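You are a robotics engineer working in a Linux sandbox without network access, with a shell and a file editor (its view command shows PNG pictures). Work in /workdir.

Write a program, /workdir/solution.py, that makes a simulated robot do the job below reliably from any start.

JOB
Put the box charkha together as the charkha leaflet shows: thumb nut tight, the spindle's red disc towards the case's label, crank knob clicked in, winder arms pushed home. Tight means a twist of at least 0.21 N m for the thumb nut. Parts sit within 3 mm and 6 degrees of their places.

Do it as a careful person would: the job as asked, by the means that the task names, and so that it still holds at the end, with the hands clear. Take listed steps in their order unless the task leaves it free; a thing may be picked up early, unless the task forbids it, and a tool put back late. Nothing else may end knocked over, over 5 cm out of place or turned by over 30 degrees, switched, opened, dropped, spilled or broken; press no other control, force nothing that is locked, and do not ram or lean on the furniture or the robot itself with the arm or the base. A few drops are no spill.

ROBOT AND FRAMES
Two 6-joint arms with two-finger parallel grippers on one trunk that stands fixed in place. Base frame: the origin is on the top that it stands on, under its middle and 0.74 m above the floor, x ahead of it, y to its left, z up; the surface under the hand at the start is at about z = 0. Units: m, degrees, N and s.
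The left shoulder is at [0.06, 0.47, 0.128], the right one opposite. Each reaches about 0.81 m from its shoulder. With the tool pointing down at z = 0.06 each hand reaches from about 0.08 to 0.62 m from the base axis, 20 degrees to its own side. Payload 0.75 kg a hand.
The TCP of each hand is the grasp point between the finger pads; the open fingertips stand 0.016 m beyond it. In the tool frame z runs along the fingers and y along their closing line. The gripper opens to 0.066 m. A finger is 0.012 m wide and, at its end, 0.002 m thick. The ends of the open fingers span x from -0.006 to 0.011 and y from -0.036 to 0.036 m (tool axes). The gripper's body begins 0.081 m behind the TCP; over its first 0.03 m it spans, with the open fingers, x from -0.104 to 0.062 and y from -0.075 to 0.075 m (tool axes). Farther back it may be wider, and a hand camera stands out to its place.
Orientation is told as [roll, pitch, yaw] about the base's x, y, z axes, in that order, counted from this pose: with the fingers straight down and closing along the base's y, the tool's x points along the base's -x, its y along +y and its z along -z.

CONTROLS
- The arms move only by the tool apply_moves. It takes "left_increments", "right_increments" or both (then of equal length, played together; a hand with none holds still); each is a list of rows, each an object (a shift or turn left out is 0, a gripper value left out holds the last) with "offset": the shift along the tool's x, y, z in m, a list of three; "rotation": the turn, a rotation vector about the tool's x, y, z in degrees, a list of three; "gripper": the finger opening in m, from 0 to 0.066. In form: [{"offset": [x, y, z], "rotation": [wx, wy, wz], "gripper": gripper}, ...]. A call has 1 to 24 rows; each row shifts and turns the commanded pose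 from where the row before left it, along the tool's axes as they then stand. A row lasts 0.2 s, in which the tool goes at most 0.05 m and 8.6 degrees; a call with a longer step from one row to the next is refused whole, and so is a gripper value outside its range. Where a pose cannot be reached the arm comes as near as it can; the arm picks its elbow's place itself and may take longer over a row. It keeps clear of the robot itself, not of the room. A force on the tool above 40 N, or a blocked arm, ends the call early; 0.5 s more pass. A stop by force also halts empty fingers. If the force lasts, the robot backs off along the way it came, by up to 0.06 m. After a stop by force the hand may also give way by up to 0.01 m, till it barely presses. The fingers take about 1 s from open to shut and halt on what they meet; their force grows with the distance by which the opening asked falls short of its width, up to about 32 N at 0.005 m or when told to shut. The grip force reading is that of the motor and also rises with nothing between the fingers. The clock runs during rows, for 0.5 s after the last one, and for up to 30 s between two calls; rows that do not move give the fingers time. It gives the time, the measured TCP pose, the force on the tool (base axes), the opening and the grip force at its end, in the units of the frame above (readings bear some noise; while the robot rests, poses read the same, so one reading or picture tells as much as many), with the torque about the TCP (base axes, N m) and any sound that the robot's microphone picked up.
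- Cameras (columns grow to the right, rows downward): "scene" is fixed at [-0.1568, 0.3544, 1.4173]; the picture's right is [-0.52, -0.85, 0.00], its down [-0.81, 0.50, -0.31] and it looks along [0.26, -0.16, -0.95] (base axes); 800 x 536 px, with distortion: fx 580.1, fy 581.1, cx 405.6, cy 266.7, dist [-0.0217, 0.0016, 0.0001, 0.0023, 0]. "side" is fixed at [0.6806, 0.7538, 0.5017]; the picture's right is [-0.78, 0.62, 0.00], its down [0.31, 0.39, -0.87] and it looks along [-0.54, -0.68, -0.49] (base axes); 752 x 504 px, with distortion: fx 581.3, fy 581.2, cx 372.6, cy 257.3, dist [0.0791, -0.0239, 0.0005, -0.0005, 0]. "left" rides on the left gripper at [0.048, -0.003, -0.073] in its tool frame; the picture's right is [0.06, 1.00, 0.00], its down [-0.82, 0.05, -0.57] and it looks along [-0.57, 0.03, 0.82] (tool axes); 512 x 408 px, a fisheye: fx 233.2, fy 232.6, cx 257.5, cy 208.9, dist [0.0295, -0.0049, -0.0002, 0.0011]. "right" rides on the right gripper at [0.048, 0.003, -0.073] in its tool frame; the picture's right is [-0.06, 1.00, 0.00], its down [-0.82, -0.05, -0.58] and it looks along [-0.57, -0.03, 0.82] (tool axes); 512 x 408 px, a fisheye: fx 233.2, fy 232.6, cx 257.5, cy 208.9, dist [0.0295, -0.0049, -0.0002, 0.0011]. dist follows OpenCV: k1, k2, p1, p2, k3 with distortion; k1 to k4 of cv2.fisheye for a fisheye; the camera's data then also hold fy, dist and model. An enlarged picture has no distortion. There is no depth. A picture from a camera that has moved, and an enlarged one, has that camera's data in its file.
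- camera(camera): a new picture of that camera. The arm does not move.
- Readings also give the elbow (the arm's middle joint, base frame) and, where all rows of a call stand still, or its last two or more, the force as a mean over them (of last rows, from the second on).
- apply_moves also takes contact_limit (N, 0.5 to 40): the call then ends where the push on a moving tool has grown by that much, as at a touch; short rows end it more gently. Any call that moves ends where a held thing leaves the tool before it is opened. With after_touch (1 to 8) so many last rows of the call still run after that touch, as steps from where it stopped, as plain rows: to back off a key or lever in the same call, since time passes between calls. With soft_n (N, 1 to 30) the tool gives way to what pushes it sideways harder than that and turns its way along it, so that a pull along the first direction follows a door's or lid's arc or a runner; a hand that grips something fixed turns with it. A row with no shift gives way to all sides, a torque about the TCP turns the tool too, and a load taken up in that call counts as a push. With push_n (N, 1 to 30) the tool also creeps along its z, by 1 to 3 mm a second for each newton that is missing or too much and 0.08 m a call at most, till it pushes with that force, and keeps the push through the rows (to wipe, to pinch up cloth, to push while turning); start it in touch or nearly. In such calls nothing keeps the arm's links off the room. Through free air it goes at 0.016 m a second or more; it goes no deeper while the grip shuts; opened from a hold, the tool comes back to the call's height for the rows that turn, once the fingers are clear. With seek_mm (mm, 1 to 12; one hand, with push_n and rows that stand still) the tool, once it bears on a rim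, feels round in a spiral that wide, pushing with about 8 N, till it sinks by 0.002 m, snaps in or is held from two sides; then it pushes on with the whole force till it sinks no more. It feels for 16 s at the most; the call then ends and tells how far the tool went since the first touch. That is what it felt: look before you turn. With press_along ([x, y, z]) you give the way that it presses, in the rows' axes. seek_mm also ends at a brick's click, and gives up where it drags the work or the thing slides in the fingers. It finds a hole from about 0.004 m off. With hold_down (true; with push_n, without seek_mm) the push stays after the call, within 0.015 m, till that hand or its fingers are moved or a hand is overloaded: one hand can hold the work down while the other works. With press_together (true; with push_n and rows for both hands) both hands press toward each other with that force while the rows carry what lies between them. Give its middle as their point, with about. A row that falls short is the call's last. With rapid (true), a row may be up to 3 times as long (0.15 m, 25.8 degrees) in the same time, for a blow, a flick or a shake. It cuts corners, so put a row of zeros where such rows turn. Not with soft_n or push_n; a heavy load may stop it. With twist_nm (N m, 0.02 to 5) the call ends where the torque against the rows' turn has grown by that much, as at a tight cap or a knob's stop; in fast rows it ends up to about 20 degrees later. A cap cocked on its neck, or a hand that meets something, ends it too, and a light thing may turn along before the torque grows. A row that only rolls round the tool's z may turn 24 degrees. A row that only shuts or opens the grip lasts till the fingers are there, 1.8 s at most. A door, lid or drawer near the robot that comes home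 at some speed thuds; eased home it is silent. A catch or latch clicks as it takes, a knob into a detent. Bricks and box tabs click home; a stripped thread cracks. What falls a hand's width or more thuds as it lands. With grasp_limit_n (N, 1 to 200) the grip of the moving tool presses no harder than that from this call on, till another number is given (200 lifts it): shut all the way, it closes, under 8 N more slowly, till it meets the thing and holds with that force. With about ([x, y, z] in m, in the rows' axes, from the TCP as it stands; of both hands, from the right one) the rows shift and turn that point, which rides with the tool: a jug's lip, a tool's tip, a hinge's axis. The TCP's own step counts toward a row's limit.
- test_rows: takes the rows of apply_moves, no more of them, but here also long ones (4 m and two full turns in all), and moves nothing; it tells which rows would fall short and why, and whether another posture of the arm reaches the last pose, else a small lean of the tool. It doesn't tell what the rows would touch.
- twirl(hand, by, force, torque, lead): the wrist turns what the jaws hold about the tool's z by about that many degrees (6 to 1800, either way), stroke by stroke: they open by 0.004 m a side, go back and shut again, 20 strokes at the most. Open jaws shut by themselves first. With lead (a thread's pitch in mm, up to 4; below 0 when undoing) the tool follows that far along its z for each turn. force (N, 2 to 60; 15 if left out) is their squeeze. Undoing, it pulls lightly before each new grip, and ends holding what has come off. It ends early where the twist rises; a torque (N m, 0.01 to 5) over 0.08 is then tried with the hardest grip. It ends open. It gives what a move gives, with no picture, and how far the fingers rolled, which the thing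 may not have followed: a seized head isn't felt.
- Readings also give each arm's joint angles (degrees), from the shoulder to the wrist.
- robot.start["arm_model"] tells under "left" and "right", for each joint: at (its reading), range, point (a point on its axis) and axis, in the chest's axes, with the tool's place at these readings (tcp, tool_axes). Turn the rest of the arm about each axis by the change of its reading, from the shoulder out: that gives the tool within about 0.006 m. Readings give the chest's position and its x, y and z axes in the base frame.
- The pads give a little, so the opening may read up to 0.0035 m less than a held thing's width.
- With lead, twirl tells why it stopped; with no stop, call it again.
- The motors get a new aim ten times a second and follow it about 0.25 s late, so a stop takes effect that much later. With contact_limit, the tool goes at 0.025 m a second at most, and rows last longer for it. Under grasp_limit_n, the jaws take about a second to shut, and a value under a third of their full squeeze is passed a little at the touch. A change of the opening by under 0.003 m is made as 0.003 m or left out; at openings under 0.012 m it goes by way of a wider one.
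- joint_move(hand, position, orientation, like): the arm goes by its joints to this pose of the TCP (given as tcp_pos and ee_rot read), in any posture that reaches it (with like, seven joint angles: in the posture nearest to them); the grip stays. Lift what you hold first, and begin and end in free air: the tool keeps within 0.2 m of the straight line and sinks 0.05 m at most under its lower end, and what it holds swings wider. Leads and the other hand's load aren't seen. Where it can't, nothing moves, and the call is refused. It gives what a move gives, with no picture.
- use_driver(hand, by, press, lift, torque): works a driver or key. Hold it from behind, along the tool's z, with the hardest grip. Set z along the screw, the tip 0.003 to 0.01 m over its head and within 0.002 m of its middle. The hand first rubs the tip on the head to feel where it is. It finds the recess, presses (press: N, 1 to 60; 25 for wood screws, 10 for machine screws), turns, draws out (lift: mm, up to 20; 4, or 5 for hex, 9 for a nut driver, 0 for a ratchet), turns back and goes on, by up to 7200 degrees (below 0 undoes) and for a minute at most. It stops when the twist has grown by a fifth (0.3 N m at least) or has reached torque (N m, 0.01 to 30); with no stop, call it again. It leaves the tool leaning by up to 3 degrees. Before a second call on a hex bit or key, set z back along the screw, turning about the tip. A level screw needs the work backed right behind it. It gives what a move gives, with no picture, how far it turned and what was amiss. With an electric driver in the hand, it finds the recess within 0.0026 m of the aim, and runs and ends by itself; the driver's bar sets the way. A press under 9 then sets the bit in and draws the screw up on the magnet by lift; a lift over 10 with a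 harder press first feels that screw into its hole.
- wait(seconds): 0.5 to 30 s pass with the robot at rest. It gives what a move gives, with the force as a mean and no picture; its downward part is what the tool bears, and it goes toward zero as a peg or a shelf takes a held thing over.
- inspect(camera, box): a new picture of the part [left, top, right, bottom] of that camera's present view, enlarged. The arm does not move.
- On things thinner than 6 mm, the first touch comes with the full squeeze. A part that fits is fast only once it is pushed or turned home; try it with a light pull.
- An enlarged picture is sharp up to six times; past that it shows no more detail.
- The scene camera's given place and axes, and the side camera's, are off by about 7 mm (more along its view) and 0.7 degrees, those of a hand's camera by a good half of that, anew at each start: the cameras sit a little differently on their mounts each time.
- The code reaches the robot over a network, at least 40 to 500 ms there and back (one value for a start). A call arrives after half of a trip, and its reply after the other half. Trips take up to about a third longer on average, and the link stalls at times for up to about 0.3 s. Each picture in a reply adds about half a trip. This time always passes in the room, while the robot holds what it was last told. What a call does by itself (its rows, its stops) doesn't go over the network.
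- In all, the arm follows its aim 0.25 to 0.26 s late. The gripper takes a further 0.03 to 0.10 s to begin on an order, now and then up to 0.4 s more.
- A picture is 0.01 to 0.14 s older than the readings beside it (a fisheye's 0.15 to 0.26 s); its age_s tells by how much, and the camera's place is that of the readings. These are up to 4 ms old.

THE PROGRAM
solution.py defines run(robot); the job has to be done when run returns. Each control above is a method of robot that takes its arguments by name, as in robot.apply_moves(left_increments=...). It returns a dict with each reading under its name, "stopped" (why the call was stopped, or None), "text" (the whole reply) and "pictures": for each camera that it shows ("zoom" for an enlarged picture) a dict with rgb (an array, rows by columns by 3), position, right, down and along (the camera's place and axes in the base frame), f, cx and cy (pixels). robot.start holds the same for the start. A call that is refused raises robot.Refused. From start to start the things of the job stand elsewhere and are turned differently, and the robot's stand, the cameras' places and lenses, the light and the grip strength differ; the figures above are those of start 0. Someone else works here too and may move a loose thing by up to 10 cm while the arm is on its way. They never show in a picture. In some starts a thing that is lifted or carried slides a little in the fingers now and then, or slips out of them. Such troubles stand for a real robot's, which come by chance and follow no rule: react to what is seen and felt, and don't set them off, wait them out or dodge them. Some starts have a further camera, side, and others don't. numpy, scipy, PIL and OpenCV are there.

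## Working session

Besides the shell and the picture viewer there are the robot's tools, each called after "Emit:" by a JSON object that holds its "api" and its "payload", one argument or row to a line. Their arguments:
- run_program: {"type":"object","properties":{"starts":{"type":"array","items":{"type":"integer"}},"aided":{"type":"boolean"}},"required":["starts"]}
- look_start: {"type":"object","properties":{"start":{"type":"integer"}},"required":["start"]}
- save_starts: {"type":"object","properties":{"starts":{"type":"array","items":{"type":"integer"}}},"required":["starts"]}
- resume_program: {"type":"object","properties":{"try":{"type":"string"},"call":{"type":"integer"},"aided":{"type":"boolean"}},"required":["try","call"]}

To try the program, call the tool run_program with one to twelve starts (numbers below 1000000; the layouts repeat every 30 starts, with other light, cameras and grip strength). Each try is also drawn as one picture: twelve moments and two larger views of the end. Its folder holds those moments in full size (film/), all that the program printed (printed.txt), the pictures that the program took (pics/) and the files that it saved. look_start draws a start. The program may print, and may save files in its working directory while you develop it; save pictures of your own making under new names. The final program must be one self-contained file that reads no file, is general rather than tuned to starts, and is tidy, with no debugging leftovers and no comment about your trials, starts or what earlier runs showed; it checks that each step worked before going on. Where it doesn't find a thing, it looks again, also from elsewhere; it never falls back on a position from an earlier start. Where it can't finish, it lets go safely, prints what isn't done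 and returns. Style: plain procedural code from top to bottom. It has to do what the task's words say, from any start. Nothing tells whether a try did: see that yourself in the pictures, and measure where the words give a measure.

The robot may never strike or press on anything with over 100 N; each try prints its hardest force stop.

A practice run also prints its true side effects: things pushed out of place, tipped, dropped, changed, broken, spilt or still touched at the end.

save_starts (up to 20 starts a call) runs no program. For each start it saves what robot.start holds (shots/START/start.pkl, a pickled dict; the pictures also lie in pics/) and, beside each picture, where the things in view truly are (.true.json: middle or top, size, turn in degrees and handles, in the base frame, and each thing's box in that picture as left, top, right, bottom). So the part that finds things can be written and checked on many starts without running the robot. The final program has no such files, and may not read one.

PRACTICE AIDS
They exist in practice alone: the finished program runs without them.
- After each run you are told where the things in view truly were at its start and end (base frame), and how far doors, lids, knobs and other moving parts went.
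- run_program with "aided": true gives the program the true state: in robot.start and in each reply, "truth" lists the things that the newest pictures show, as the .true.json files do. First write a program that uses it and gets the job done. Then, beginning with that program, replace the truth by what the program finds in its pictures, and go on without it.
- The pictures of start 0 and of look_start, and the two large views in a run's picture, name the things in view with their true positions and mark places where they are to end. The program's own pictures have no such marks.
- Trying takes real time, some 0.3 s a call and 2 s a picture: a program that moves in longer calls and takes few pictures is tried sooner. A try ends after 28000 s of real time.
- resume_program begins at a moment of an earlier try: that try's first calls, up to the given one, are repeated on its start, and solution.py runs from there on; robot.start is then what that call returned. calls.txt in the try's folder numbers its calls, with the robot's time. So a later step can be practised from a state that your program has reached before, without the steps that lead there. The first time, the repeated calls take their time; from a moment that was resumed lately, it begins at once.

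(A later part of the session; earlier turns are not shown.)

```bash
cd /workdir && cat src/a_math.py src/b_solids.py src/c_models.py
```

```text
"""Put the box charkha together, part by part, in the order of its leaflet.

The hand cameras do all the measuring: 3D models of the parts, the case and the
fingers are fitted to the edges in their pictures.
"""
from functools import lru_cache

import numpy as np
import cv2
from scipy.optimize import least_squares
from scipy.spatial import ConvexHull, cKDTree
from scipy.spatial.transform import Rotation

MM = 1e-3
DEG = np.pi / 180
UP = np.array([0.0, 0.0, 1.0])
inv = np.linalg.inv
norm = np.linalg.norm


# ---------------------------------------------------------------- poses

def rot_x(a):
    c, s = np.cos(a), np.sin(a)
    return np.array([[1, 0, 0], [0, c, -s], [0, s, c]])


def rot_y(a):
    c, s = np.cos(a), np.sin(a)
    return np.array([[c, 0, s], [0, 1, 0], [-s, 0, c]])


def rot_z(a):
    c, s = np.cos(a), np.sin(a)
    return np.array([[c, -s, 0], [s, c, 0], [0, 0, 1]])


def rot(vector):
    return cv2.Rodrigues(np.asarray(vector, float))[0]


def rotvec(R):
    return Rotation.from_matrix(R[:3, :3]).as_rotvec()


def pose(R=np.eye(3), p=(0, 0, 0)):
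    M = np.eye(4)
    M[:3, :3] = R
    M[:3, 3] = p
    return M


def shift(x, y, z):
    return pose(p=(x, y, z))


def twist(x):
    """Pose from a shift and a rotation vector."""
    return pose(rot(x[3:6]), x[:3])


def untwist(M):
    return np.r_[M[:3, 3], rotvec(M)]


def apply(M, X):
    return np.asarray(X) @ M[:3, :3].T + M[:3, 3]


def unit(v):
    return v / (norm(v, axis=-1, keepdims=True) + 1e-15)


def wrap(a, period=2 * np.pi):
    return (a + period / 2) % period - period / 2


def heading(v):
    return np.arctan2(v[1], v[0])


def tilt_of(M):
    return np.arccos(np.clip(M[2, 2], -1, 1))


def turn_onto(a, b):
    """The shortest rotation that takes the direction a to the direction b."""
    axis = np.cross(a, b)
    return rot(unit(axis) * np.arctan2(norm(axis), np.dot(a, b)))


def about(point, R):
    """A rotation about a point."""
    return pose(R, point - R @ point)


def upright(p, yaw=0.0):
    return pose(rot_z(yaw), p)


# ---------------------------------------------------------------- solid models (sizes in mm)

def cell(normals, points, corners, colour):
    """A convex piece of a model: its planes, bounding sphere and colour."""
    corners = corners.reshape(-1, 3)
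    middle = (corners.min(0) + corners.max(0)) / 2
    return {"planes": np.c_[normals, (normals * points).sum(1)], "corners": corners, "middle": middle,
            "radius": norm(corners - middle, axis=1).max(), "colour": np.array(colour, float)}


def loft(rings, colour):
    """A solid through parallel convex polygons. An edge is its two ends and its two face normals."""
    V = np.asarray(rings, float) * MM
    cap = unit(np.cross(V[0], np.roll(V[0], -1, 0)).sum(0))
    if cap @ (V[-1].mean(0) - V[0].mean(0)) < 0:
        V, cap = V[:, ::-1], -cap
    W = np.roll(V, -1, 1)
    n = unit(np.cross(W[1:] - V[:-1], V[1:] - W[:-1]))
    caps = np.tile(cap, (1, V.shape[1], 1))
    bands = np.concatenate([-caps, n, caps])
    edges = np.concatenate([np.stack([V, W, bands[:-1], bands[1:]], 2).reshape(-1, 4, 3),
                            np.stack([V[:-1], V[1:], n, np.roll(n, 1, 1)], 2).reshape(-1, 4, 3)])
    cells = [cell(np.vstack([n[k], -cap, cap]), np.vstack([V[k], V[k, 0], V[k + 1, 0]]), V[k:k + 2], colour)
             for k in range(len(V) - 1) if (V[k + 1, 0] - V[k, 0]) @ cap > 1e-6]
    return {"edges": edges, "cells": cells}


def rect(x0, x1, y0, y1, z):
    return [(x0, y0, z), (x1, y0, z), (x1, y1, z), (x0, y1, z)]


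def circle(r, z, x=0.0, y=0.0, n=32):
    a = np.arange(n) * 2 * np.pi / n
    r = r * (1 + (np.pi / n) ** 2 / 3)
    return np.c_[x + r * np.cos(a), y + r * np.sin(a), np.full(n, z)]


def box(x0, x1, y0, y1, z0, z1, colour):
    return loft([rect(x0, x1, y0, y1, z0), rect(x0, x1, y0, y1, z1)], colour)


def lathe(profile, colour, x=0.0, y=0.0, n=32):
    return loft([circle(r, z, x, y, n) for r, z in profile], colour)


def bulk(model):
    """The model as something that only hides what lies behind it."""
    return {"edges": model["edges"][:0], "cells": model["cells"]}


def opening(ring, normal, colour):
    """A hole's mouth, as a dark patch on a face."""
    ring, normal = np.asarray(ring, float), np.asarray(normal, float)
    patch = loft([ring - 0.1 * normal, ring + 0.02 * normal], colour)
    return {"edges": patch["edges"][len(ring):2 * len(ring)], "cells": patch["cells"]}


def join(*models):
    return {"edges": np.concatenate([m["edges"] for m in models]), "cells": sum((m["cells"] for m in models), [])}


def skin(model, gap=4 * MM):
    """Points all over a model's surface, about so far apart."""
    points = []
    for c in model["cells"]:
        low, high = c["corners"].reshape(2, -1, 1, 3)
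        outlines = [low, high]
        for ring in (low, high):
            outlines += list(np.linspace(ring, ring.mean(0), 2 + int(norm(ring - ring.mean(0), axis=2).max() / gap)))
        outlines += list(np.linspace(low, high, 2 + int(norm(high - low, axis=2).max() / gap)))
        for ring in outlines:
            side = np.roll(ring, 1, 0) - ring
            along = np.linspace(0, 1, 1 + int(norm(side, axis=2).max() / gap), endpoint=False)
            points.append((ring + along[:, None] * side).reshape(-1, 3))
    points = np.vstack(points)
    return points[np.unique(np.round(points / gap), axis=0, return_index=True)[1]]


def placed(model, M):
    R, p = M[:3, :3], M[:3, 3]
    edges = model["edges"] @ R.T
    edges[:, :2] += p
    cells = []
    for c in model["cells"]:
        n = c["planes"][:, :3] @ R.T
        cells.append(dict(c, planes=np.c_[n, c["planes"][:, 3] + n @ p], corners=apply(M, c["corners"]),
                          middle=apply(M, c["middle"])))
    return {"edges": edges, "cells": cells}


# ---------------------------------------------------------------- the kit and the gripper

CLOTH, HOLE, BLACK = (95, 115, 135), (45, 32, 22), (62, 60, 60)
TEAK, BEECH, ROSEWOOD, RED = (170, 115, 78), (225, 178, 112), (105, 64, 58), (215, 40, 45)
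STEEL, BRASS, ALUMINIUM, MIRROR = (170, 158, 145), (205, 165, 60), (190, 188, 182), (150, 160, 170)

FLOOR, RIM, STUD_X, TALL_X, SHORT_X = 16, 24.45, -108, -22, 105
STUD_TOP, TALL_TOP, SHORT_TOP = 42.3, 85.6, 66.2
HOLDER_HOLE, NOTCH_X, CRANK_X, DISC_TOP, SOCKET_Z = 22, -26, 48, 11.5, 31.5


def bore(r, z, x=0.0):
    return opening(circle(r, z, x, 0, 16), UP, HOLE)


def case_fittings():
    pins = [lathe([(2.8, FLOOR), (2.8, top - 2), (1.9, top)], STEEL, x, 0, 12)
            for x, top in ((STUD_X, STUD_TOP), (TALL_X, TALL_TOP), (SHORT_X, SHORT_TOP))]
    return join(*pins, *[box(-166, -126.4, y - 3.1, y + 3.1, FLOOR, 20.8, ROSEWOOD) for y in (-32.9, 32.9)])


def case_model():
    outer, inner = (-190.1, 190.1, -80, 80), (-183.2, 183.2, -73.15, 73.15)
    rims = loft([rect(*outer, 0), rect(*outer, RIM), rect(*inner, RIM + 1e-4), rect(*inner, FLOOR)], TEAK)
    boards = [box(*outer, 0, FLOOR, TEAK)]
    boards += [box(*outer[:2], inner[k], outer[k], 0, RIM, TEAK) for k in (2, 3)]
    boards += [box(inner[k], outer[k], *outer[2:], 0, RIM, TEAK) for k in (0, 1)]
    return join({"edges": rims["edges"][4:16], "cells": []}, *map(bulk, boards), case_fittings())


def holder_model():
    pieces = [box(-38, 38, -29, 29, 0, 11.7, BEECH), bore(3.55, 11.7, HOLDER_HOLE)]
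    for s in (1, -1):
        pieces.append(box(NOTCH_X - 10.9, NOTCH_X + 10.9, 21.05 * s, 29 * s, 11.7, 33.8, BEECH))
        pieces += [loft([rect(NOTCH_X + k * gap, NOTCH_X + k * 10.9, 21.05 * s, 29 * s, z)
                         for gap, z in ((2.1, 33.8), (2.1, 39.7), (5.9, 45.9))], BEECH) for k in (1, -1)]
    return join(*pieces)


def hub_model():
    socket = opening([(25, y, SOCKET_Z + z) for y, z in ((-6.3, -6.1), (6.3, -6.1), (6.3, 6.1), (-6.3, 6.1))],
                     (1, 0, 0), (15, 10, 10))
    return join(box(-25, 25, -25, 25, 20, 42, ROSEWOOD), lathe([(15, 0), (15, 20)], ROSEWOOD),
                *[placed(socket, upright((0, 0, 0), k * np.pi / 2)) for k in range(4)])


def winder_arm_model():
    bar = loft([[(x, -w, 6 - w), (x, w, 6 - w), (x, w, 6 + w), (x, -w, 6 + w)]
                for x, w in ((-44.1, 4.35), (-40, 6.08), (44.1, 6.08))], BEECH)
    return join(bar, lathe([(4.45, 12.08), (2.45, 27.7), (4.8, 36), (3.05, 39.1)], BEECH, 37.1, 0, 12))


MODELS = {
    "case": case_model(),
    "spindle holder": holder_model(),
    "thumb nut": join(opening(circle(13.85, 17), UP, ALUMINIUM), bore(3.28, 17.05),
                      bulk(lathe([(13.85, 5), (13.85, 16.9)], MIRROR)), bulk(lathe([(7, 0), (7, 5)], MIRROR))),
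    "spindle": join(lathe([(1.45, -42), (1.45, 80), (0.8, 82)], STEEL, n=8), lathe([(10.65, 36.1), (10.65, 38.1)], RED),
                    lathe([(5.5, -19), (6.75, -17.5), (6.75, -4), (4.95, 0), (6.75, 4), (6.75, 17.5), (5.5, 19)],
                          BLACK, n=16)),
    "brass bush": join(lathe([(8.4, 0), (8.98, 0.6), (8.98, 11.5), (8.4, 12.1)], BRASS), bore(3.28, 12.1)),
    "small wheel": join(lathe([(44, 16.3), (44, 24.7)], BEECH, n=48), lathe([(15.2, 24.7), (15.2, 40)], BEECH),
                        lathe([(15, 0), (15, 16.3)], BEECH), bore(3.27, 40)),
    "large wheel": join(lathe([(66, 1.3), (66, DISC_TOP)], BEECH, n=64), lathe([(15.3, DISC_TOP), (15.3, 32)], BEECH),
                        bulk(lathe([(15, 0), (15, 1.3)], BEECH)), bore(3.25, 32)),
    "crank knob": join(lathe([(1.7, 0), (2.87, 1.9), (2.87, 10)], STEEL, n=12),
                       lathe([(7.9, 10), (7.9, 13.1), (6.45, 17), (8.93, 26.1), (8.85, 36.8), (5, 41)], RED, n=20)),
    "winder hub": hub_model(),
    "winder arm": winder_arm_model(),
    "spindle rest": join(box(-32, 32, -18, 18, 0, 7.3, TEAK),
                         *[box(21 * s, 29 * s, 2.2 * k, 10 * k, 7.3, 24.8, TEAK) for s in (1, -1) for k in (1, -1)]),
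    "knob block": join(box(-30, 30, -20, 20, 0, 20, TEAK), bore(3.5, 20)),
    "mast": lathe([(50, 0), (50, 45), (28, 65), (28, 400)], BLACK, n=12),
    "arm base": lathe([(103, 0), (103, 15), (78, 30), (78, 160)], BLACK, n=16),
}
ON_REST = pose(rot_y(np.pi / 2), (0, 0, 21.3 * MM))
ROUND = ("thumb nut", "brass bush", "small wheel", "large wheel", "crank knob", "spindle")


@lru_cache(None)
def skin_of(kind):
    return skin(MODELS[kind], {"mast": 12, "arm base": 12, "case": 5}.get(kind, 3.5) * MM)


@lru_cache(None)
def middle_of(kind):
    return skin_of(kind).mean(0) * ((0, 0, 1) if kind in ROUND else 1)


@lru_cache(None)
def stances(kind):
    """The poses in which a part can lie on a flat top, its middle over the origin; the usual one first."""
    planes = ConvexHull(np.vstack([c["corners"] for c in MODELS[kind]["cells"]])).equations
    down, height = planes[:, :3], -(planes[:, :3] @ middle_of(kind) + planes[:, 3])
    steady = (height / np.maximum(down @ down.T, 1e-9)).min(1) > height - 1e-6
    upright_first = down[:, 2] < -0.999 if kind not in ("crank knob", "spindle") else 0
    found = []
    for k in np.argsort(height - upright_first):
        if steady[k] and not any(abs(down[k, 2] + M[2, 2]) < 0.1 if kind in ROUND else -M[2, :3] @ down[k] > 0.96
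                                 for M in found):
            R = turn_onto(down[k], -UP) if down[k, 2] < 0.999 else rot_x(np.pi)
            found.append(pose(R, UP * height[k] - R @ middle_of(kind)))
    return found


def finger(side, g):
    return loft([rect(-20.3, 17.8, side * (g / 2 + 5.1), side * (g / 2 + 25.2), -35),
                 rect(-1.9, 8, side * g / 2, side * (g / 2 + 1.5), 15.9)], BLACK)


@lru_cache(64)
def seen_fingers(g):
    """The fingers at an opening of g mm as the hand camera sees them, in the tool's frame."""
    return join(*[dict(finger(s, g), edges=finger(s, g)["edges"][4:]) for s in (1, -1)],
                *[bulk(box(-30, 28, s * (g / 2 + 5), s * (g / 2 + 70), -68, -27, BLACK)) for s in (1, -1)])


@lru_cache(64)
def gripper(g):
    """The room that the hand takes at an opening of g mm, with some to spare round its body."""
    return join(*[finger(s, g) for s in (1, -1)],
                *[box(-26, 24, s * (g / 2 + 4), s * (g / 2 + 44), -81, -30, BLACK) for s in (1, -1)],
                box(-110, 67, -80, 80, -150, -76, BLACK), box(28, 68, -22, 22, -81, -66, BLACK),
                box(-40, 40, -40, 40, -240, -150, BLACK))
```

```bash
cd /workdir && cat src/d_fit.py src/e_arm.py
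```

```text
# ---------------------------------------------------------------- fitting models to pictures

def pixels(view, X):
    """Where points of the camera's frame lie in the picture."""
    x, y, z = X[..., 0], X[..., 1], X[..., 2]
    if view.get("model") == "fisheye":
        r = np.hypot(x, y) + 1e-12
        t = np.arctan2(r, z)
        k1, k2, k3, k4 = view["dist"]
        s = t * (1 + t * t * (k1 + t * t * (k2 + t * t * (k3 + t * t * k4)))) / r
    else:
        s = 1 / np.maximum(z, 1e-3)
    return np.stack([view["cx"] + view["f"] * s * x, view["cy"] + view.get("fy", view["f"]) * s * y], -1)


def pixel_rays(view):
    """The direction of each pixel of a fisheye picture, in the camera's frame."""
    h, w = view["rgb"].shape[:2]
    x, y = np.meshgrid((np.arange(w) - view["cx"]) / view["f"], (np.arange(h) - view["cy"]) / view["fy"])
    r, t = np.hypot(x, y) + 1e-12, np.linspace(0, 1.55, 300)
    t = np.interp(r, (pixels(view, np.c_[np.sin(t), 0 * t, np.cos(t)])[:, 0] - view["cx"]) / view["f"], t)
    return np.stack([np.sin(t) * x / r, np.sin(t) * y / r, np.cos(t)], -1).astype(np.float32)


def in_picture(view, u, margin=4):
    h, w = view["rgb"].shape[:2]
    ok = (u[..., 0] > margin) & (u[..., 0] < w - 1 - margin) & (u[..., 1] > margin) & (u[..., 1] < h - 1 - margin)
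    if view.get("model") == "fisheye":
        ok &= np.hypot(u[..., 0] - view["cx"], u[..., 1] - view["cy"]) < 0.48 * w - margin
    return ok


def tones(rgb):
    """Brightness and two hue channels, on a log scale so that shadows change only the first."""
    g = np.log(np.asarray(rgb, np.float32) + 24)
    return np.stack([g.mean(-1) / 0.3, (g[..., 0] - g[..., 2]) / 0.22, (g[..., 0] - g[..., 1]) / 0.18], -1)


def cast(scene, eye, rays):
    """Distance to, and shaded colour of, the first solid along each ray."""
    depth = np.full(len(rays), 9.0)
    colour = np.tile(np.array(CLOTH, float), (len(rays), 1))
    for model, M in scene:
        R = M[:3, :3]
        o, d = (eye - M[:3, 3]) @ R, rays @ R
        for c in model["cells"]:
            to = c["middle"] - o
            near = np.flatnonzero(to @ to - np.maximum(d @ to, 0) ** 2 < c["radius"] ** 2)
            if len(near) == 0:
                continue
            n = c["planes"][:, :3]
            rate = d[near] @ n.T
            t = (c["planes"][:, 3] - n @ o) / np.where(rate == 0, 1e-12, rate)
            entry = np.where(rate < 0, t, -1.0)
            face = entry.argmax(1)
            first = entry[np.arange(len(near)), face]
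            hit = (first > 0) & (first < np.where(rate >= 0, t, 9.0).min(1)) & (first < depth[near])
            depth[near[hit]] = first[hit]
            colour[near[hit]] = c["colour"] * (0.5 + 0.5 * np.maximum(n[face[hit]] @ R[2], -0.3))[:, None]
    return depth, colour


def outline(model, M, view, others=(), gap=5.0, most=450):
    """Sample points on the model's visible edges, with the step in tone expected across each."""
    C = view["pose"]
    eye, E = C[:3, 3], model["edges"]
    to_eye = apply(inv(M), eye) - E[:, 0]
    front, front2 = (to_eye * E[:, 2]).sum(1) > 0, (to_eye * E[:, 3]).sum(1) > 0
    index = np.flatnonzero((front != front2) | (front & ((E[:, 2] * E[:, 3]).sum(1) < 0.87)))
    K = inv(C) @ M
    steps = np.linspace(0, 1, 9)
    ends = apply(K, E[index, :1] + steps[:, None] * (E[index, 1:2] - E[index, :1]))
    u = pixels(view, ends)
    seen = in_picture(view, u, -60) & (ends[..., 2] > 0.01)
    length = np.minimum(norm(np.diff(u, axis=1), axis=2), 300) * (seen[:, 1:] | seen[:, :-1])
    total = np.r_[0, np.cumsum(length)]
    gap = max(gap, total[-1] / (2 * most))
    at = np.arange(gap / 2, total[-1], gap)
    k = np.searchsorted(total, at) - 1
    edge, part = index[k // 8], (k % 8 + (at - total[k]) / (total[k + 1] - total[k])) / 8
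    X = E[edge, 0] + part[:, None] * (E[edge, 1] - E[edge, 0])
    D = unit(E[edge, 1] - E[edge, 0])
    ok = in_picture(view, pixels(view, apply(K, X)))
    edge, part, X, D = edge[ok], part[ok], X[ok], D[ok]
    to = apply(M, X) - eye
    ray = unit(to)
    across = unit(np.cross(ray, D @ M[:3, :3].T)) / view["f"]
    scene = [(model, M), *others, *[hider for hider in view["hiders"] if hider[0] is not model]]
    depth, colour = cast(scene, eye, np.vstack([unit(ray + across), unit(ray - across)]))
    depth, colour = depth.reshape(2, -1), colour.reshape(2, -1, 3)
    step = tones(colour[0]) - tones(colour[1])
    slack = 0.6 * MM + 4 * norm(to, axis=1) / view["f"]
    ok = (depth.max(0) > norm(to, axis=1) - slack) & (depth.min(0) > norm(to, axis=1) - 6 * slack)
    ok &= norm(step, axis=1) > 0.4
    return {"X": X[ok], "D": D[ok], "step": unit(step[ok]), "edge": edge[ok], "part": part[ok],
            "weight": np.minimum(1, norm(step[ok], axis=1) / 2)}


def linearise(samples, M, view):
    """Pixels and normals of the samples, and how the pixels move with a twist of the model."""
    K = inv(view["pose"]) @ M
    X = samples["X"]
    P = apply(K, X)
    u = pixels(view, P)
    J = np.stack([(pixels(view, P + 1e-6 * K[:3, a]) - u) / 1e-6 for a in range(3)], 2)
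    tangent = unit((J @ samples["D"][..., None])[..., 0])
    return u, np.c_[-tangent[:, 1], tangent[:, 0]], np.concatenate([J, np.cross(X[:, None], J)], 2)


def toned(view, level=0):
    """The picture's tones, halved in size so many times."""
    levels = view.setdefault("tones", [])
    while len(levels) <= level:
        levels.append(cv2.pyrDown(levels[-1]) if levels else tones(view["rgb"]))
    return levels[level]


def likeness(change, step):
    """How well measured changes in tone agree with the expected steps, from 0 to 1."""
    along = np.maximum((change * step).sum(-1), 0) ** 2
    return along / (along + 0.25) * along / ((change * change).sum(-1) + 1e-6)


def read_at(image, u):
    u = u.astype(np.float32)
    return cv2.remap(image, u[..., 0], u[..., 1], cv2.INTER_LINEAR, borderMode=cv2.BORDER_REPLICATE)


def search(sets, M, spread, rng, count=700):
    """A coarse-to-fine random search for the twist that lays the samples on like edges."""
    lin = []
    for view, samples in sets:
        pick = slice(None, None, 1 + len(samples["X"]) * len(sets) // 160)
        lin.append((view, samples["step"][pick].astype(np.float32), samples["weight"][pick],
                    *[a[pick] for a in linearise(samples, M, view)]))
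    x = rng.standard_normal((count, 6)) @ spread.T
    x[0], size, to_sigma = 0, 1.0, inv(spread)
    while True:
        score, finest = -0.01 * (norm(x @ to_sigma.T, axis=1) ** 2) / 6, True
        for view, step, weight, u, n, J in lin:
            reach = size * np.sqrt(((n[:, None] @ J @ spread) ** 2).sum((1, 2)).mean())
            level = int(np.clip(np.ceil(np.log2(reach / 3.5)), 0, 4))
            finest &= reach < 1.6
            at = (u + (x @ J.reshape(-1, 6).T).reshape(len(x), -1, 2)) / 2 ** level
            image = toned(view, level)
            change = read_at(image, at + 1.3 * n) - read_at(image, at - 1.3 * n)
            score += likeness(change, step) @ weight / weight.sum() / len(lin)
        best = x[np.argsort(-score)[:12]]
        if finest or size < 0.02:
            return best[0]
        size /= 2
        x = best[np.arange(count // 2) % 12] + size * rng.standard_normal((count // 2, 6)) @ spread.T
        x[:12] = best


def edge_offsets(view, samples, u, n, reach):
    """For each sample, the distance along its normal to the likeliest edge, and that edge's likeness."""
    s = np.arange(-reach - 3, reach + 3.01, 0.5)
    line = u[:, None] + s[:, None] * n[:, None]
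    side = 1.5 * np.c_[n[:, 1], -n[:, 0]][:, None]
    profile = sum(read_at(toned(view), line + k * side) for k in (-1, 0, 1)) / 3
    k = np.arange(-5, 6) * 0.5
    kernel = k * np.exp(-k * k / 1.3)
    change = cv2.filter2D(profile, -1, (3 * kernel / (kernel @ k))[None].astype(np.float32))[:, 5:-5]
    s = s[6:-6]
    along = (change * samples["step"][:, None]).sum(2)
    peak = (along[:, 1:-1] > along[:, :-2]) & (along[:, 1:-1] >= along[:, 2:])
    like = likeness(change[:, 1:-1], samples["step"][:, None]) * peak
    j, i = (like * np.exp(-(s / reach) ** 2)).argmax(1), np.arange(len(u))
    a, b, c = along[i, j], along[i, j + 1], along[i, j + 2]
    return s[j] + np.clip(0.25 * (a - c) / np.minimum(a - 2 * b + c, -1e-6), -0.5, 0.5), like[i, j]


def fit(model, start, views, sigma, others=(), coarse=True):
    """Fit a model to pictures. sigma says how far it may be from start, along and about its own axes.

    Returns the pose, the share of its outline that lies on like edges, and the pose's covariance.
    """
    spread = np.diag(sigma) if np.ndim(sigma) == 1 else sigma
    prior = inv(spread @ spread.T)
    M, H, score = start, prior, 0.0
    for stage, reaches in enumerate([(), (4, 3), (2.5, 2, 2)]):
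        if stage == 0 and not coarse:
            continue
        sets = [(v, outline(v.get("subject", model), M, v, others)) for v in views]
        sets = [(v, s) for v, s in sets if len(s["X"]) >= 8]
        if not sets:
            return start, 0.0, inv(prior)
        if stage == 0:
            M = M @ twist(search(sets, M, spread, np.random.default_rng(0)))
        for reach in reaches:
            rows = []
            for view, samples in sets:
                u, n, J = linearise(samples, M, view)
                d, like = edge_offsets(view, samples, u, n, reach)
                rows.append(np.c_[(n[:, None] @ J)[:, 0], d, like, samples["weight"]])
            rows = np.vstack(rows)
            J, d, like, weight = rows[:, :6], *rows[:, 6:].T
            x, away = np.zeros(6), untwist(inv(start) @ M)
            for _ in range(4):
                w = like * weight / (1 + ((d - J @ x) / (0.35 * reach)) ** 2) ** 2
                H = prior + J.T @ (J * w[:, None])
                x = np.linalg.solve(H, J.T @ (w * d) - prior @ away)
            M = M @ twist(x)
            score = np.average(np.minimum(1, like / 0.4) * (np.abs(d - J @ x) < 1.2), weights=weight)
    return M, score, inv(H)


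# ---------------------------------------------------------------- the arms

DOWN = np.diag([-1.0, 1.0, -1.0])
UPPER_ARM, FOREARM, HAND = np.array([0.05955, 0, 0.3]), 0.3, 0.1997
LOWEST = np.radians([-76, -100, 19, -165, 10, -173])
HIGHEST = np.radians([76, 69, 172, 165, 124, 173])
LEEWAY = np.radians([2, 2, 11, 5, 3, 6])
OPEN = 66

arms = {}


class Trouble(Exception):
    """An attempt at a step did not work out."""


def links(arm, q):
    """The elbow, the wrist and the tool's pose for the joint angles q."""
    R = rot_z(q[0]) @ rot_y(q[1])
    elbow = arm["shoulder"] + R @ UPPER_ARM
    R = R @ rot_y(q[2])
    wrist = elbow + R[:, 2] * FOREARM
    R = R @ rot_z(q[3]) @ rot_y(q[4]) @ rot_z(q[5])
    return elbow, wrist, pose(R, wrist + R[:, 2] * HAND)


def joint_angles(arm, M):
    w = M[:3, 3] - M[:3, 2] * HAND - arm["shoulder"]
    d, upper, crank = norm(w), norm(UPPER_ARM), np.arctan2(UPPER_ARM[0], UPPER_ARM[2])
    bend = np.arccos(max(-1, min(1, (d * d - upper ** 2 - FOREARM ** 2) / (2 * upper * FOREARM))))
    lean = np.arctan2(np.hypot(w[0], w[1]), w[2]) - np.arctan2(FOREARM * np.sin(bend), upper + FOREARM * np.cos(bend))
    W = (rot_z(heading(w)) @ rot_y(lean + bend)).T @ M[:3, :3]
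    return np.array([heading(w), lean - crank, bend + crank, np.arctan2(W[1, 2], W[0, 2]),
                     np.arccos(max(-1, min(1, W[2, 2]))), np.arctan2(W[2, 1], -W[2, 0])])


def tool_pose(arm, q=None):
    """Where the tool truly is when the joints read q, by the arm's calibration."""
    return shift(*arm["errors"][6:]) @ links(arm, (arm["q"] if q is None else q) + arm["errors"][:6])[2]


def aim(arm, M):
    """The joint readings at which the tool truly is at M."""
    return joint_angles(arm, shift(*-arm["errors"][6:]) @ M) - arm["errors"][:6]


def in_range(q, spare=0.0):
    return bool((q > LOWEST + spare * LEEWAY).all() and (q < HIGHEST - spare * LEEWAY).all())


def droop(q):
    """How far each joint's command lies from the middle of the band in which its friction holds it."""
    return np.radians([0, -0.6 - np.sin(q[1] + 0.2), -0.48 * np.sin(q[1] + q[2]), 0, 0, 0])


def friction(q):
    """How far each joint trails its command while it turns."""
    return np.radians([0.33, 0.55 + 0.3 * abs(np.sin(q[1] + 0.2)), 0.42, 0.14, 0.18, 0.28])


def take_readings(reply):
    for name, arm in arms.items():
        R = Rotation.from_euler("xyz", reply[name + "_ee_rot"], degrees=True).as_matrix()
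        arm["q"] = joint_angles(arm, pose(R @ DOWN, reply[name + "_tcp_pos"]))
        arm["width"] = reply[name + "_grip_width"] / MM
        arm["force"], arm["torque"] = np.array(reply[name + "_contact_force"]), np.array(reply[name + "_ft_torque"])
    return reply


def set_up_arms(robot):
    arms.clear()
    for name in ("left", "right"):
        shoulder = np.add(robot.start["arm_model"][name]["point"][1], robot.start["chest position"])
        arms[name] = {"name": name, "robot": robot, "shoulder": shoulder, "errors": np.zeros(9), "trim": np.zeros(6),
                      "opening": OPEN, "held": None, "sightings": []}
    take_readings(robot.start)
    for name, arm in arms.items():
        arm["lens"] = dict(robot.start["pictures"][name])
        arm["mount"], arm["rays"] = inv(tool_pose(arm)) @ camera_pose(arm["lens"]), pixel_rays(arm["lens"])
        lose_command(arm)


def lose_command(arm):
    """After a stop the commanded pose is the measured one, but only roughly so."""
    arm["command"], arm["exact"] = arm["q"], False


def renew_command(arm):
    """In free air, set the commanded pose anew if it is known only roughly."""
    if arm["exact"]:
        return
    q = np.clip(arm["q"] + droop(arm["q"]), LOWEST, HIGHEST)
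    M = links(arm, q)[2]
    try:
        take_readings(arm["robot"].joint_move(
            hand=arm["name"], position=M[:3, 3].tolist(),
            orientation=Rotation.from_matrix(M[:3, :3] @ DOWN).as_euler("xyz", degrees=True).tolist()))
        arm["command"], arm["exact"] = q, True
    except arm["robot"].Refused:
        pass


def play(arm, commands, **options):
    """Take the commanded joint angles through these values, a row each or more. Returns the last reply."""
    rows, last = [], arm["command"]
    for command in commands:
        count = 1
        while True:
            poses = [links(arm, q)[2] for q in np.linspace(last, command, count + 1)]
            steps = [untwist(inv(A) @ B) for A, B in zip(poses, poses[1:])]
            if all(norm(s[:3]) < 0.045 and norm(s[3:]) < 8.4 * DEG for s in steps):
                break
            count += 1 + count // 8
        rows += [{"offset": s[:3].tolist(), "rotation": np.degrees(s[3:]).tolist()} for s in steps]
        last = command
    if arm["opening"] != arm.get("told"):
        rows[len(rows) > 1]["gripper"] = arm["opening"] * MM
        arm["told"] = arm["opening"]
    for k in range(0, len(rows), 24):
        reply = take_readings(arm["robot"].apply_moves(**{arm["name"] + "_increments": rows[k:k + 24]}, **options))
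        if reply["stopped"] or "out of reach" in reply["text"]:
            lose_command(arm)
            note("cut short", arm["name"], reply["stopped"], [t for t in reply["text"].split("\n") if "reach" in t])  #DBG
            reply["stopped"] = reply["stopped"] or "out of reach"
            return reply
    arm["command"] = last
    if "push_n" in options:
        lose_command(arm)
    return reply


def follow(arm, path, **options):
    """Lead the joints along a path of readings, allowing for their droop and friction."""
    commands = []
    for before, q in zip([arm["q"], *path], path):
        step = q - before
        way = np.clip(step / (0.06 * np.abs(step).max() + 1e-9), -1, 1)
        commands.append(q + droop(q) + arm["trim"] + way * friction(q))
    return play(arm, commands + commands[-1:], **options)


def slide(arm, goal, step=0.02, start=None, **options):
    """Move the tool in a straight line."""
    start = tool_pose(arm) if start is None else start
    way, turn = goal[:3, 3] - start[:3, 3], rotvec(inv(start) @ goal)
    count = int(max(norm(way) / step, norm(turn) / (8 * DEG))) + 1
    path = [aim(arm, pose(start[:3, :3] @ rot(turn * s), start[:3, 3] + way * s))
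            for s in np.arange(1, count + 1) / count]
    if not all(in_range(q) for q in path):
        raise Trouble("a straight move is out of reach")
    return follow(arm, path, **options)


def move(arm, goal, step=0.02, start=None):
    """The same, where nothing should be in the way."""
    stopped = slide(arm, goal, step, start)["stopped"]
    if stopped:
        raise Trouble("the %s hand was stopped (%s)" % (arm["name"], stopped))


def approach(arm, goal, way, beyond=0.0):
    """Draw back, then run up to the goal along way, and so far past it, with every joint turning one way."""
    q = aim(arm, goal)
    run_up = aim(arm, shift(*-way * 10 * MM) @ goal) - q
    run_up = np.where(np.abs(run_up) < 0.5 * DEG, np.where(run_up < 0, -0.5, 0.5) * DEG, run_up)
    path = [q + run_up * s for s in (1, 1, 0.7, 0.4, 0.15, 0)]
    path += [aim(arm, shift(*way * d) @ goal) for d in np.linspace(0, beyond, 1 + int(beyond / (2 * MM)))[1:]]
    if not all(in_range(q) for q in path):
        raise Trouble("the place is out of reach")
    stopped = follow(arm, path)["stopped"]
    if stopped:
        raise Trouble("the %s hand was stopped (%s)" % (arm["name"], stopped))


def settle(arm, goal, way, tolerance):
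    """Approach the goal again and again, trimming the command, until the joints' friction leaves the tool in line."""
    q = aim(arm, goal)
    for attempt in range(3):
        approach(arm, goal, way)
        off = tool_pose(arm)[:3, 3] - goal[:3, 3]
        aside, turned = norm(off - way * (off @ way)), norm(rotvec(inv(goal) @ tool_pose(arm)))
        note("    settle", off / MM, turned / DEG, (arm["q"] - q) / DEG)  #DBG
        arm["trim"] = np.clip(arm["trim"] + (q - arm["q"]) / (attempt + 2), -2 * DEG, 2 * DEG)
        if max(aside, 0.07 * turned, abs(off @ way) / 2) < tolerance:
            return


def roll(arm, angle, pace=22 * DEG, **options):
    """Turn the wrist alone. Returns why it was stopped, or None."""
    count = int(abs(angle) / pace) + 1
    rows = [{"rotation": [0, 0, float(angle / count / DEG)]}] * count
    reply = take_readings(arm["robot"].apply_moves(**{arm["name"] + "_increments": rows}, **options))
    arm["command"] = arm["command"] + angle * np.eye(6)[5]
    if reply["stopped"]:
        lose_command(arm)
    return reply["stopped"]


def rest(arm, seconds=0.5):
    return take_readings(arm["robot"].wait(seconds=seconds))


def set_fingers(arm, width, slack=True):
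    """Open or shut the fingers; with the arm slack, it does not spring when they let go."""
    arm["opening"] = width
    return play(arm, [arm["q"] + droop(arm["q"]) if slack and arm["exact"] else arm["command"]] * 2)
```

```bash
cd /workdir && cat src/f_clear.py src/g_look.py src/h_calib.py src/j_survey.py
```

```text
# ---------------------------------------------------------------- keeping clear of things

things = []


def add_thing(kind, M, **more):
    things.append({"kind": kind, "pose": M, "fitted": False, **more})
    return things[-1]


def of_kind(kind):
    return [t for t in things if t["kind"] == kind]


def in_hand(thing):
    return any(arm["held"] is thing for arm in arms.values())


def obstacles(*but):
    """Surface points of all that stands on the table."""
    return np.vstack([apply(t["pose"], t["points"] if "points" in t else skin_of(t["kind"])) for t in things
                      if not in_hand(t) and not any(t is b for b in but)]).astype(np.float32)


def gap_to(model, M, points, most=0.03):
    """How far a model at M keeps from the points, up to most."""
    points = points[(np.abs(points - M[:3, 3]) < 0.27).all(1)]
    local, gap = (points - M[:3, 3]) @ M[:3, :3], most
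    for c in model["cells"]:
        near = local[(np.abs(local - c["middle"]) < c["radius"] + most).all(1)]
        if len(near):
            gap = min(gap, (near @ c["planes"][:, :3].T - c["planes"][:, 3]).max(1).min())
    return gap


def lowest(model, M):
    return min((c["corners"] @ M[2, :3]).min() for c in model["cells"]) + M[2, 3]


def arm_gap(arm, q, opening, points, load=None):
    """How far the hand, with its load, and the forearm keep from the points, the table and the upper arm."""
    elbow, wrist, _ = links(arm, q)
    M = tool_pose(arm, q)
    hand = gripper(round(opening))
    gap = min(gap_to(hand, M, points), lowest(hand, M) + 6 * MM,
              gap_to(hand, M, np.linspace(arm["shoulder"], elbow, 12), 0.07) - 0.04)
    high = points[points[:, 2] > min(elbow[2], wrist[2]) - 0.08]
    if len(high):
        along = np.clip((high - elbow) @ (wrist - elbow) / FOREARM ** 2, 0, 1)
        gap = min(gap, norm(high - elbow - along[:, None] * (wrist - elbow), axis=1).min() - 0.045)
    if load:
        model, M = MODELS[load["kind"]], M @ load["grip"]
        gap = min(gap, gap_to(model, M, points), lowest(model, M))
    return gap


def raised(arm, M, height):
    """Joint angles with the tool at that height over M, drawn towards the shoulder if it cannot reach."""
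    inward = unit((arm["shoulder"] - M[:3, 3]) * (1, 1, 0))
    rise = max(0, height - M[2, 3])
    for pull in np.linspace(0, 1.2 * rise, 9):
        q = aim(arm, shift(*(inward * pull + UP * rise)) @ M)
        if in_range(q, 0.3):
            return q


def spaced(arm, a, b, gap):
    """Joint angles on the way from a to b, with the hand moving about so far from one to the next."""
    A, B = tool_pose(arm, a), tool_pose(arm, b)
    way = norm(A[:3, 3] - B[:3, 3]) + 0.12 * np.abs(b - a)[3:].max()
    return list(np.linspace(a, b, int(way / gap) + 2)[1:])


def route(arm, goal):
    """The lowest way to the goal, up, across and down, that keeps well clear of everything."""
    points, here, end = obstacles(), tool_pose(arm), aim(arm, goal)

    def gap(q):
        return arm_gap(arm, q, max(arm["width"], arm["opening"]), points, arm["held"])

    least = min(gap(arm["q"]), gap(end), 4 * MM) - 2 * MM
    for height in (0, 0.07, 0.1, 0.13, 0.16, 0.2, 0.25, 0.31):
        first, last = raised(arm, here, height), raised(arm, goal, height)
        if first is None or last is None:
            continue
        up, down = spaced(arm, arm["q"], first, 0.02), spaced(arm, last, end, 0.02)
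        if all(gap(q) > 14 * MM for q in [first, *spaced(arm, first, last, 0.015)]) and all(
                gap(q) > least for q in up + down):
            return [*up, first, last, last, *down] if height else [end]


def travel(arm, goal):
    """Take the tool to the goal through free air."""
    for other in arms.values():
        if other is not arm and not other.get("parked"):
            park(other)
    arm["parked"] = False
    go(arm, goal)


def go(arm, goal):
    path = route(arm, goal) if in_range(aim(arm, goal)) else None
    if path is None:
        raise Trouble("there is no clear way for the %s hand" % arm["name"])
    arm["trim"] = np.zeros(6)
    stopped = follow(arm, path)["stopped"]
    if stopped:
        raise Trouble("the %s hand was stopped on its way (%s)" % (arm["name"], stopped))
    renew_command(arm)


def park(arm):
    side = np.sign(arm["shoulder"][1])
    go(arm, pose(rot_z(-0.3 * side) @ DOWN, (0.3, 0.45 * side, 0.27)))
    arm["parked"] = True


# ---------------------------------------------------------------- looking

def camera_pose(picture):
    U, _, V = np.linalg.svd(np.c_[picture["right"], picture["down"], picture["along"]])
    return pose(U @ V, picture["position"])


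def aimed(view):
    """The view, with the camera's pose by the arm's present calibration."""
    arm = arms[view["arm"]]
    view["tool"] = tool_pose(arm, view["q"])
    view["pose"] = view["tool"] @ arm["mount"]
    view["hiders"] = [(model, view["tool"] @ M) for model, M in view["hand"]]
    return view


def take_picture(arm, points=None, margin=14):
    """A picture by the hand's camera; given points, an enlarged one of what lies round them."""
    if points is None:
        reply = arm["robot"].camera(camera=arm["name"])
    else:
        u = pixels(arm["lens"], apply(inv(tool_pose(arm) @ arm["mount"]), points))
        half = float(np.clip((u.max(0) - u.min(0)).max() / 2 + margin, 72, 150))
        x, y = np.clip((u.max(0) + u.min(0)) / 2, half, (512 - half, 408 - half)).tolist()
        reply = arm["robot"].inspect(camera=arm["name"], box=[x - half, y - half, x + half, y + half])
    view = dict(next(iter(reply["pictures"].values())), arm=arm["name"], q=arm["q"], width=arm["width"])
    keep(view)  #DBG
    view["hand"] = [(seen_fingers(round(arm["width"])), np.eye(4))]
    if arm["held"]:
        view["hand"].append((MODELS[arm["held"]["kind"]], arm["held"]["grip"]))
    return aimed(view)


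def viewpoints(arm, target, distance, way=-UP, yaws=range(0, 360, 30)):
    """Tool poses from which the camera has a free view of the target, the likeliest first."""
    sight = DOWN @ unit(np.array([-0.12, 0, 1]))
    ways = [way] + [rot(lean * DEG * unit(np.cross(way, (np.cos(a), np.sin(a), 0.01)))) @ way
                    for lean in (12, 24, 36, 48) for a in np.arange(8) * np.pi / 4]
    found = []
    for w in ways:
        for yaw in yaws:
            R = turn_onto(rot_z(yaw * DEG) @ sight, w) @ rot_z(yaw * DEG) @ DOWN
            M = pose(R, target - w * distance - R @ arm["mount"][:3, 3])
            q = aim(arm, M)
            if in_range(q, 1.5):
                found.append((np.arccos(min(1, w @ way)) + 0.05 * np.abs(q - arm["q"]).sum(), len(found), M, q))
    points = obstacles()
    return (M for _, _, M, q in sorted(found) if arm_gap(arm, q, OPEN, points, arm["held"]) > 20 * MM)


def look_at(arm, target, distance, **more):
    """Go and take a picture of the target, or return None if the hand cannot get there."""
    for _, M in zip(range(3), viewpoints(arm, target, distance, **more)):
        try:
            travel(arm, M)
        except Trouble:
            continue
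        return take_picture(arm)


# ---------------------------------------------------------------- calibrating the arms

BACKDROP = [(bulk(box(-900, 900, -900, 900, 300, 310, (340, 340, 340))), np.eye(4))]
ERROR_SPREAD = np.r_[np.radians([2, 2, 2, 2, 2, 2]), np.full(3, 6 * MM)]


def fit_mount(arm, views):
    """Find where the camera sits on the hand from pictures of the fingers. Returns how well they fit."""
    views = [dict(v, pose=arm["mount"], hiders=[], subject=seen_fingers(round(v["width"], 1))) for v in views]
    sigma = [4 * MM] * 3 + [0.25 * DEG] * 3
    tries = [fit(None, shift(0, 0, z * MM), views, sigma, BACKDROP) for z in (0, -4, 4)]
    M, score, _ = max(tries, key=lambda t: t[1])
    note("mount", arm["name"], untwist(M) / MM, [round(t[1], 2) for t in tries])  #DBG
    if score > 0.5:
        arm["mount"] = inv(M) @ arm["mount"]
    return score


def about_camera(view, M, shift_sigma, turn_sigma):
    """The spread of a model's pose M that comes from doubt about the camera's place and direction."""
    K = inv(M) @ view["pose"]
    R = K[:3, :3]
    return np.block([[R * shift_sigma, np.cross(K[:3, 3], R.T).T * turn_sigma], [0 * R, R * turn_sigma]])


def sight_case(view, case, doubt, others=(), zooms=()):
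    """Fit the case in one view and keep the result for calibrating. Returns the fit's score."""
    M = case["pose"]
    for k in (doubt, doubt / 3) if doubt > 1 else (doubt,):
        M, score, cov = fit(MODELS["case"], M, [view, *zooms], about_camera(view, M, 2.5 * MM * k, 0.6 * DEG * k), others)
    if score > 0.55:
        play_in_joints = about_camera(view, M, 0.6 * MM, 0.12 * DEG)
        weight = inv(np.linalg.cholesky(2 * cov + play_in_joints @ play_in_joints.T))
        arms[view["arm"]]["sightings"].append((view["q"], inv(view["tool"]) @ M, weight))
    return score


def misfits(arm, errors, case_pose):
    trial = dict(arm, errors=errors)
    out = [weight @ untwist(inv(tool_pose(trial, q) @ seen) @ case_pose) for q, seen, weight in arm["sightings"]]
    return np.concatenate([errors / ERROR_SPREAD] + [r / (1 + r @ r / 16) ** 0.4 for r in out])


def calibrate_arm(arm, case):
    """Fit the arm's joint offsets and the shift of its base to its sightings of the case."""
    arm["errors"] = least_squares(lambda e: misfits(arm, e, case["pose"]), arm["errors"], x_scale=ERROR_SPREAD,
                                  ftol=1e-4).x


def calibrate_both(case):
    """The same for both arms at once, with the place of the case free as well."""
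    def case_pose(x):
        return upright((x[18], x[19], 0), x[20])

    left, right, M = arms["left"], arms["right"], case["pose"]
    x = least_squares(lambda x: np.r_[misfits(left, x[:9], case_pose(x)), misfits(right, x[9:18], case_pose(x))],
                      np.r_[left["errors"], right["errors"], M[:2, 3], heading(M[:, 0])], ftol=1e-4).x
    left["errors"], right["errors"], case["pose"] = x[:9], x[9:18], case_pose(x)


# ---------------------------------------------------------------- the first look round

KIT = {"spindle holder": 1, "thumb nut": 1, "spindle": 1, "brass bush": 2, "small wheel": 1, "large wheel": 1,
       "crank knob": 1, "winder hub": 1, "winder arm": 4, "spindle rest": 1, "knob block": 1}


def the(kind):
    return of_kind(kind)[0]


def missing_kinds():
    return [kind for kind, count in KIT.items() if len(of_kind(kind)) < count]


def adopt(found, least):
    """Take the best finds for the parts of the kit that are not known yet."""
    for score, kind, M in found:
        if score > least and kind in missing_kinds():
            note("found", kind, score, M[:3, 3], tilt_of(M) / DEG)  #DBG
            add_thing(kind, M)


def recognise(views, least, any_stance=False):
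    """Add the missing parts that these views show. The spindle may lie on its rest either way round."""
    adopt(find_parts(views, missing_kinds(), any_stance), least)
    for M in [rest["pose"] for rest in of_kind("spindle rest") if not of_kind("spindle")]:
        score, M = max((confirm("spindle", M @ pose(rot_z(a)) @ ON_REST, views) for a in (0, np.pi)), key=lambda f: f[0])
        adopt([(score, "spindle", M)], 0.45)


def look_at_fingers(arm):
    """Calibrate the camera's mount against whatever lies below, moving on if the fingers do not stand out."""
    for x, y in ((0.22, 0.25), (0.3, 0.15), (0.3, 0.35)):
        travel(arm, pose(DOWN, (x, y * np.sign(arm["shoulder"][1]), 0.2)))
        views = []
        for g in (20, OPEN):
            set_fingers(arm, g)
            tips = np.array([(0, s * (g / 2 + 12), z) for s in (1, -1) for z in (-10, 16)]) * MM
            views += [take_picture(arm), take_picture(arm, apply(tool_pose(arm), tips))]
        if fit_mount(arm, views) > 0.5:
            return
    raise Trouble("the %s camera does not show the fingers clearly" % arm["name"])


def sweep(arm, spots, distance, yaws=(0,)):
    views = [look_at(arm, np.array([x, y, 0]), distance, yaws=yaws) for x, y in spots]
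    return [view for view in views if view]


def calibrate(case, views, doubts):
    for doubt in doubts:
        for arm in arms.values():
            arm["sightings"] = []
        for view in views:
            sight_case(aimed(view), case, doubt)
        calibrate_both(case)
    for view in views:
        aimed(view)


def survey():
    """Look the table over with both hands: find the case, calibrate by it, then find the parts."""
    things.clear()
    add_thing("mast", np.eye(4))
    for arm in arms.values():
        add_thing("arm base", shift(*arm["shoulder"][:2], 0))
    strangers = add_thing("strangers", np.eye(4), points=map_strangers([]))
    views, across = [], (0.04, 0.2, 0.36, 0.52)
    for arm, (out, back) in ((arms["right"], (-0.3, -0.08)), (arms["left"], (0.4, 0.16))):
        look_at_fingers(arm)
        seen = sweep(arm, [(x, out) for x in across] + [(x, back) for x in across[::-1]], 0.33)
        learn_cloth(arm, seen)
        views += seen
    M = guess_case(views)
    if M is None:
        views += sweep(arms["left"], [(x, y) for y in (0.28, 0.04) for x in (0.15, 0.35)], 0.36)
        M = guess_case(views)
    if M is None:
        raise Trouble("the case is not to be seen")
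    case = add_thing("case", M)
    calibrate(case, views, (5, 1.5))
    for arm in (arms["left"], arms["right"]):
        spot = case["pose"][:2, 3] + (0, 0.07 * np.sign(arm["shoulder"][1]))
        for yaw in (-90, 90):
            views += sweep(arm, [spot], 0.25, (yaw, 0.7 * yaw))
    calibrate(case, views, (2,))
    case["pose"] = max((case["pose"], case["pose"] @ upright((0, 0, 0), np.pi)), key=lambda M: sum(
        fit(case_fittings(), M, [view], about_camera(view, M, MM, 0.2 * DEG), [(bulk(MODELS["case"]), M)])[1]
        for view in best_views(views, "case", M, 8)))
    calibrate(case, views, (0.8,))
    note("case", case["pose"][:2, 3], heading(case["pose"][:, 0]) / DEG, *[np.r_[a["errors"][:6] / DEG, a["errors"][6:] / MM] for a in arms.values()])  #DBG
    for least in (0.6, 0.52):
        recognise(views, least)
    strangers["points"] = map_strangers(views)
    return views
```

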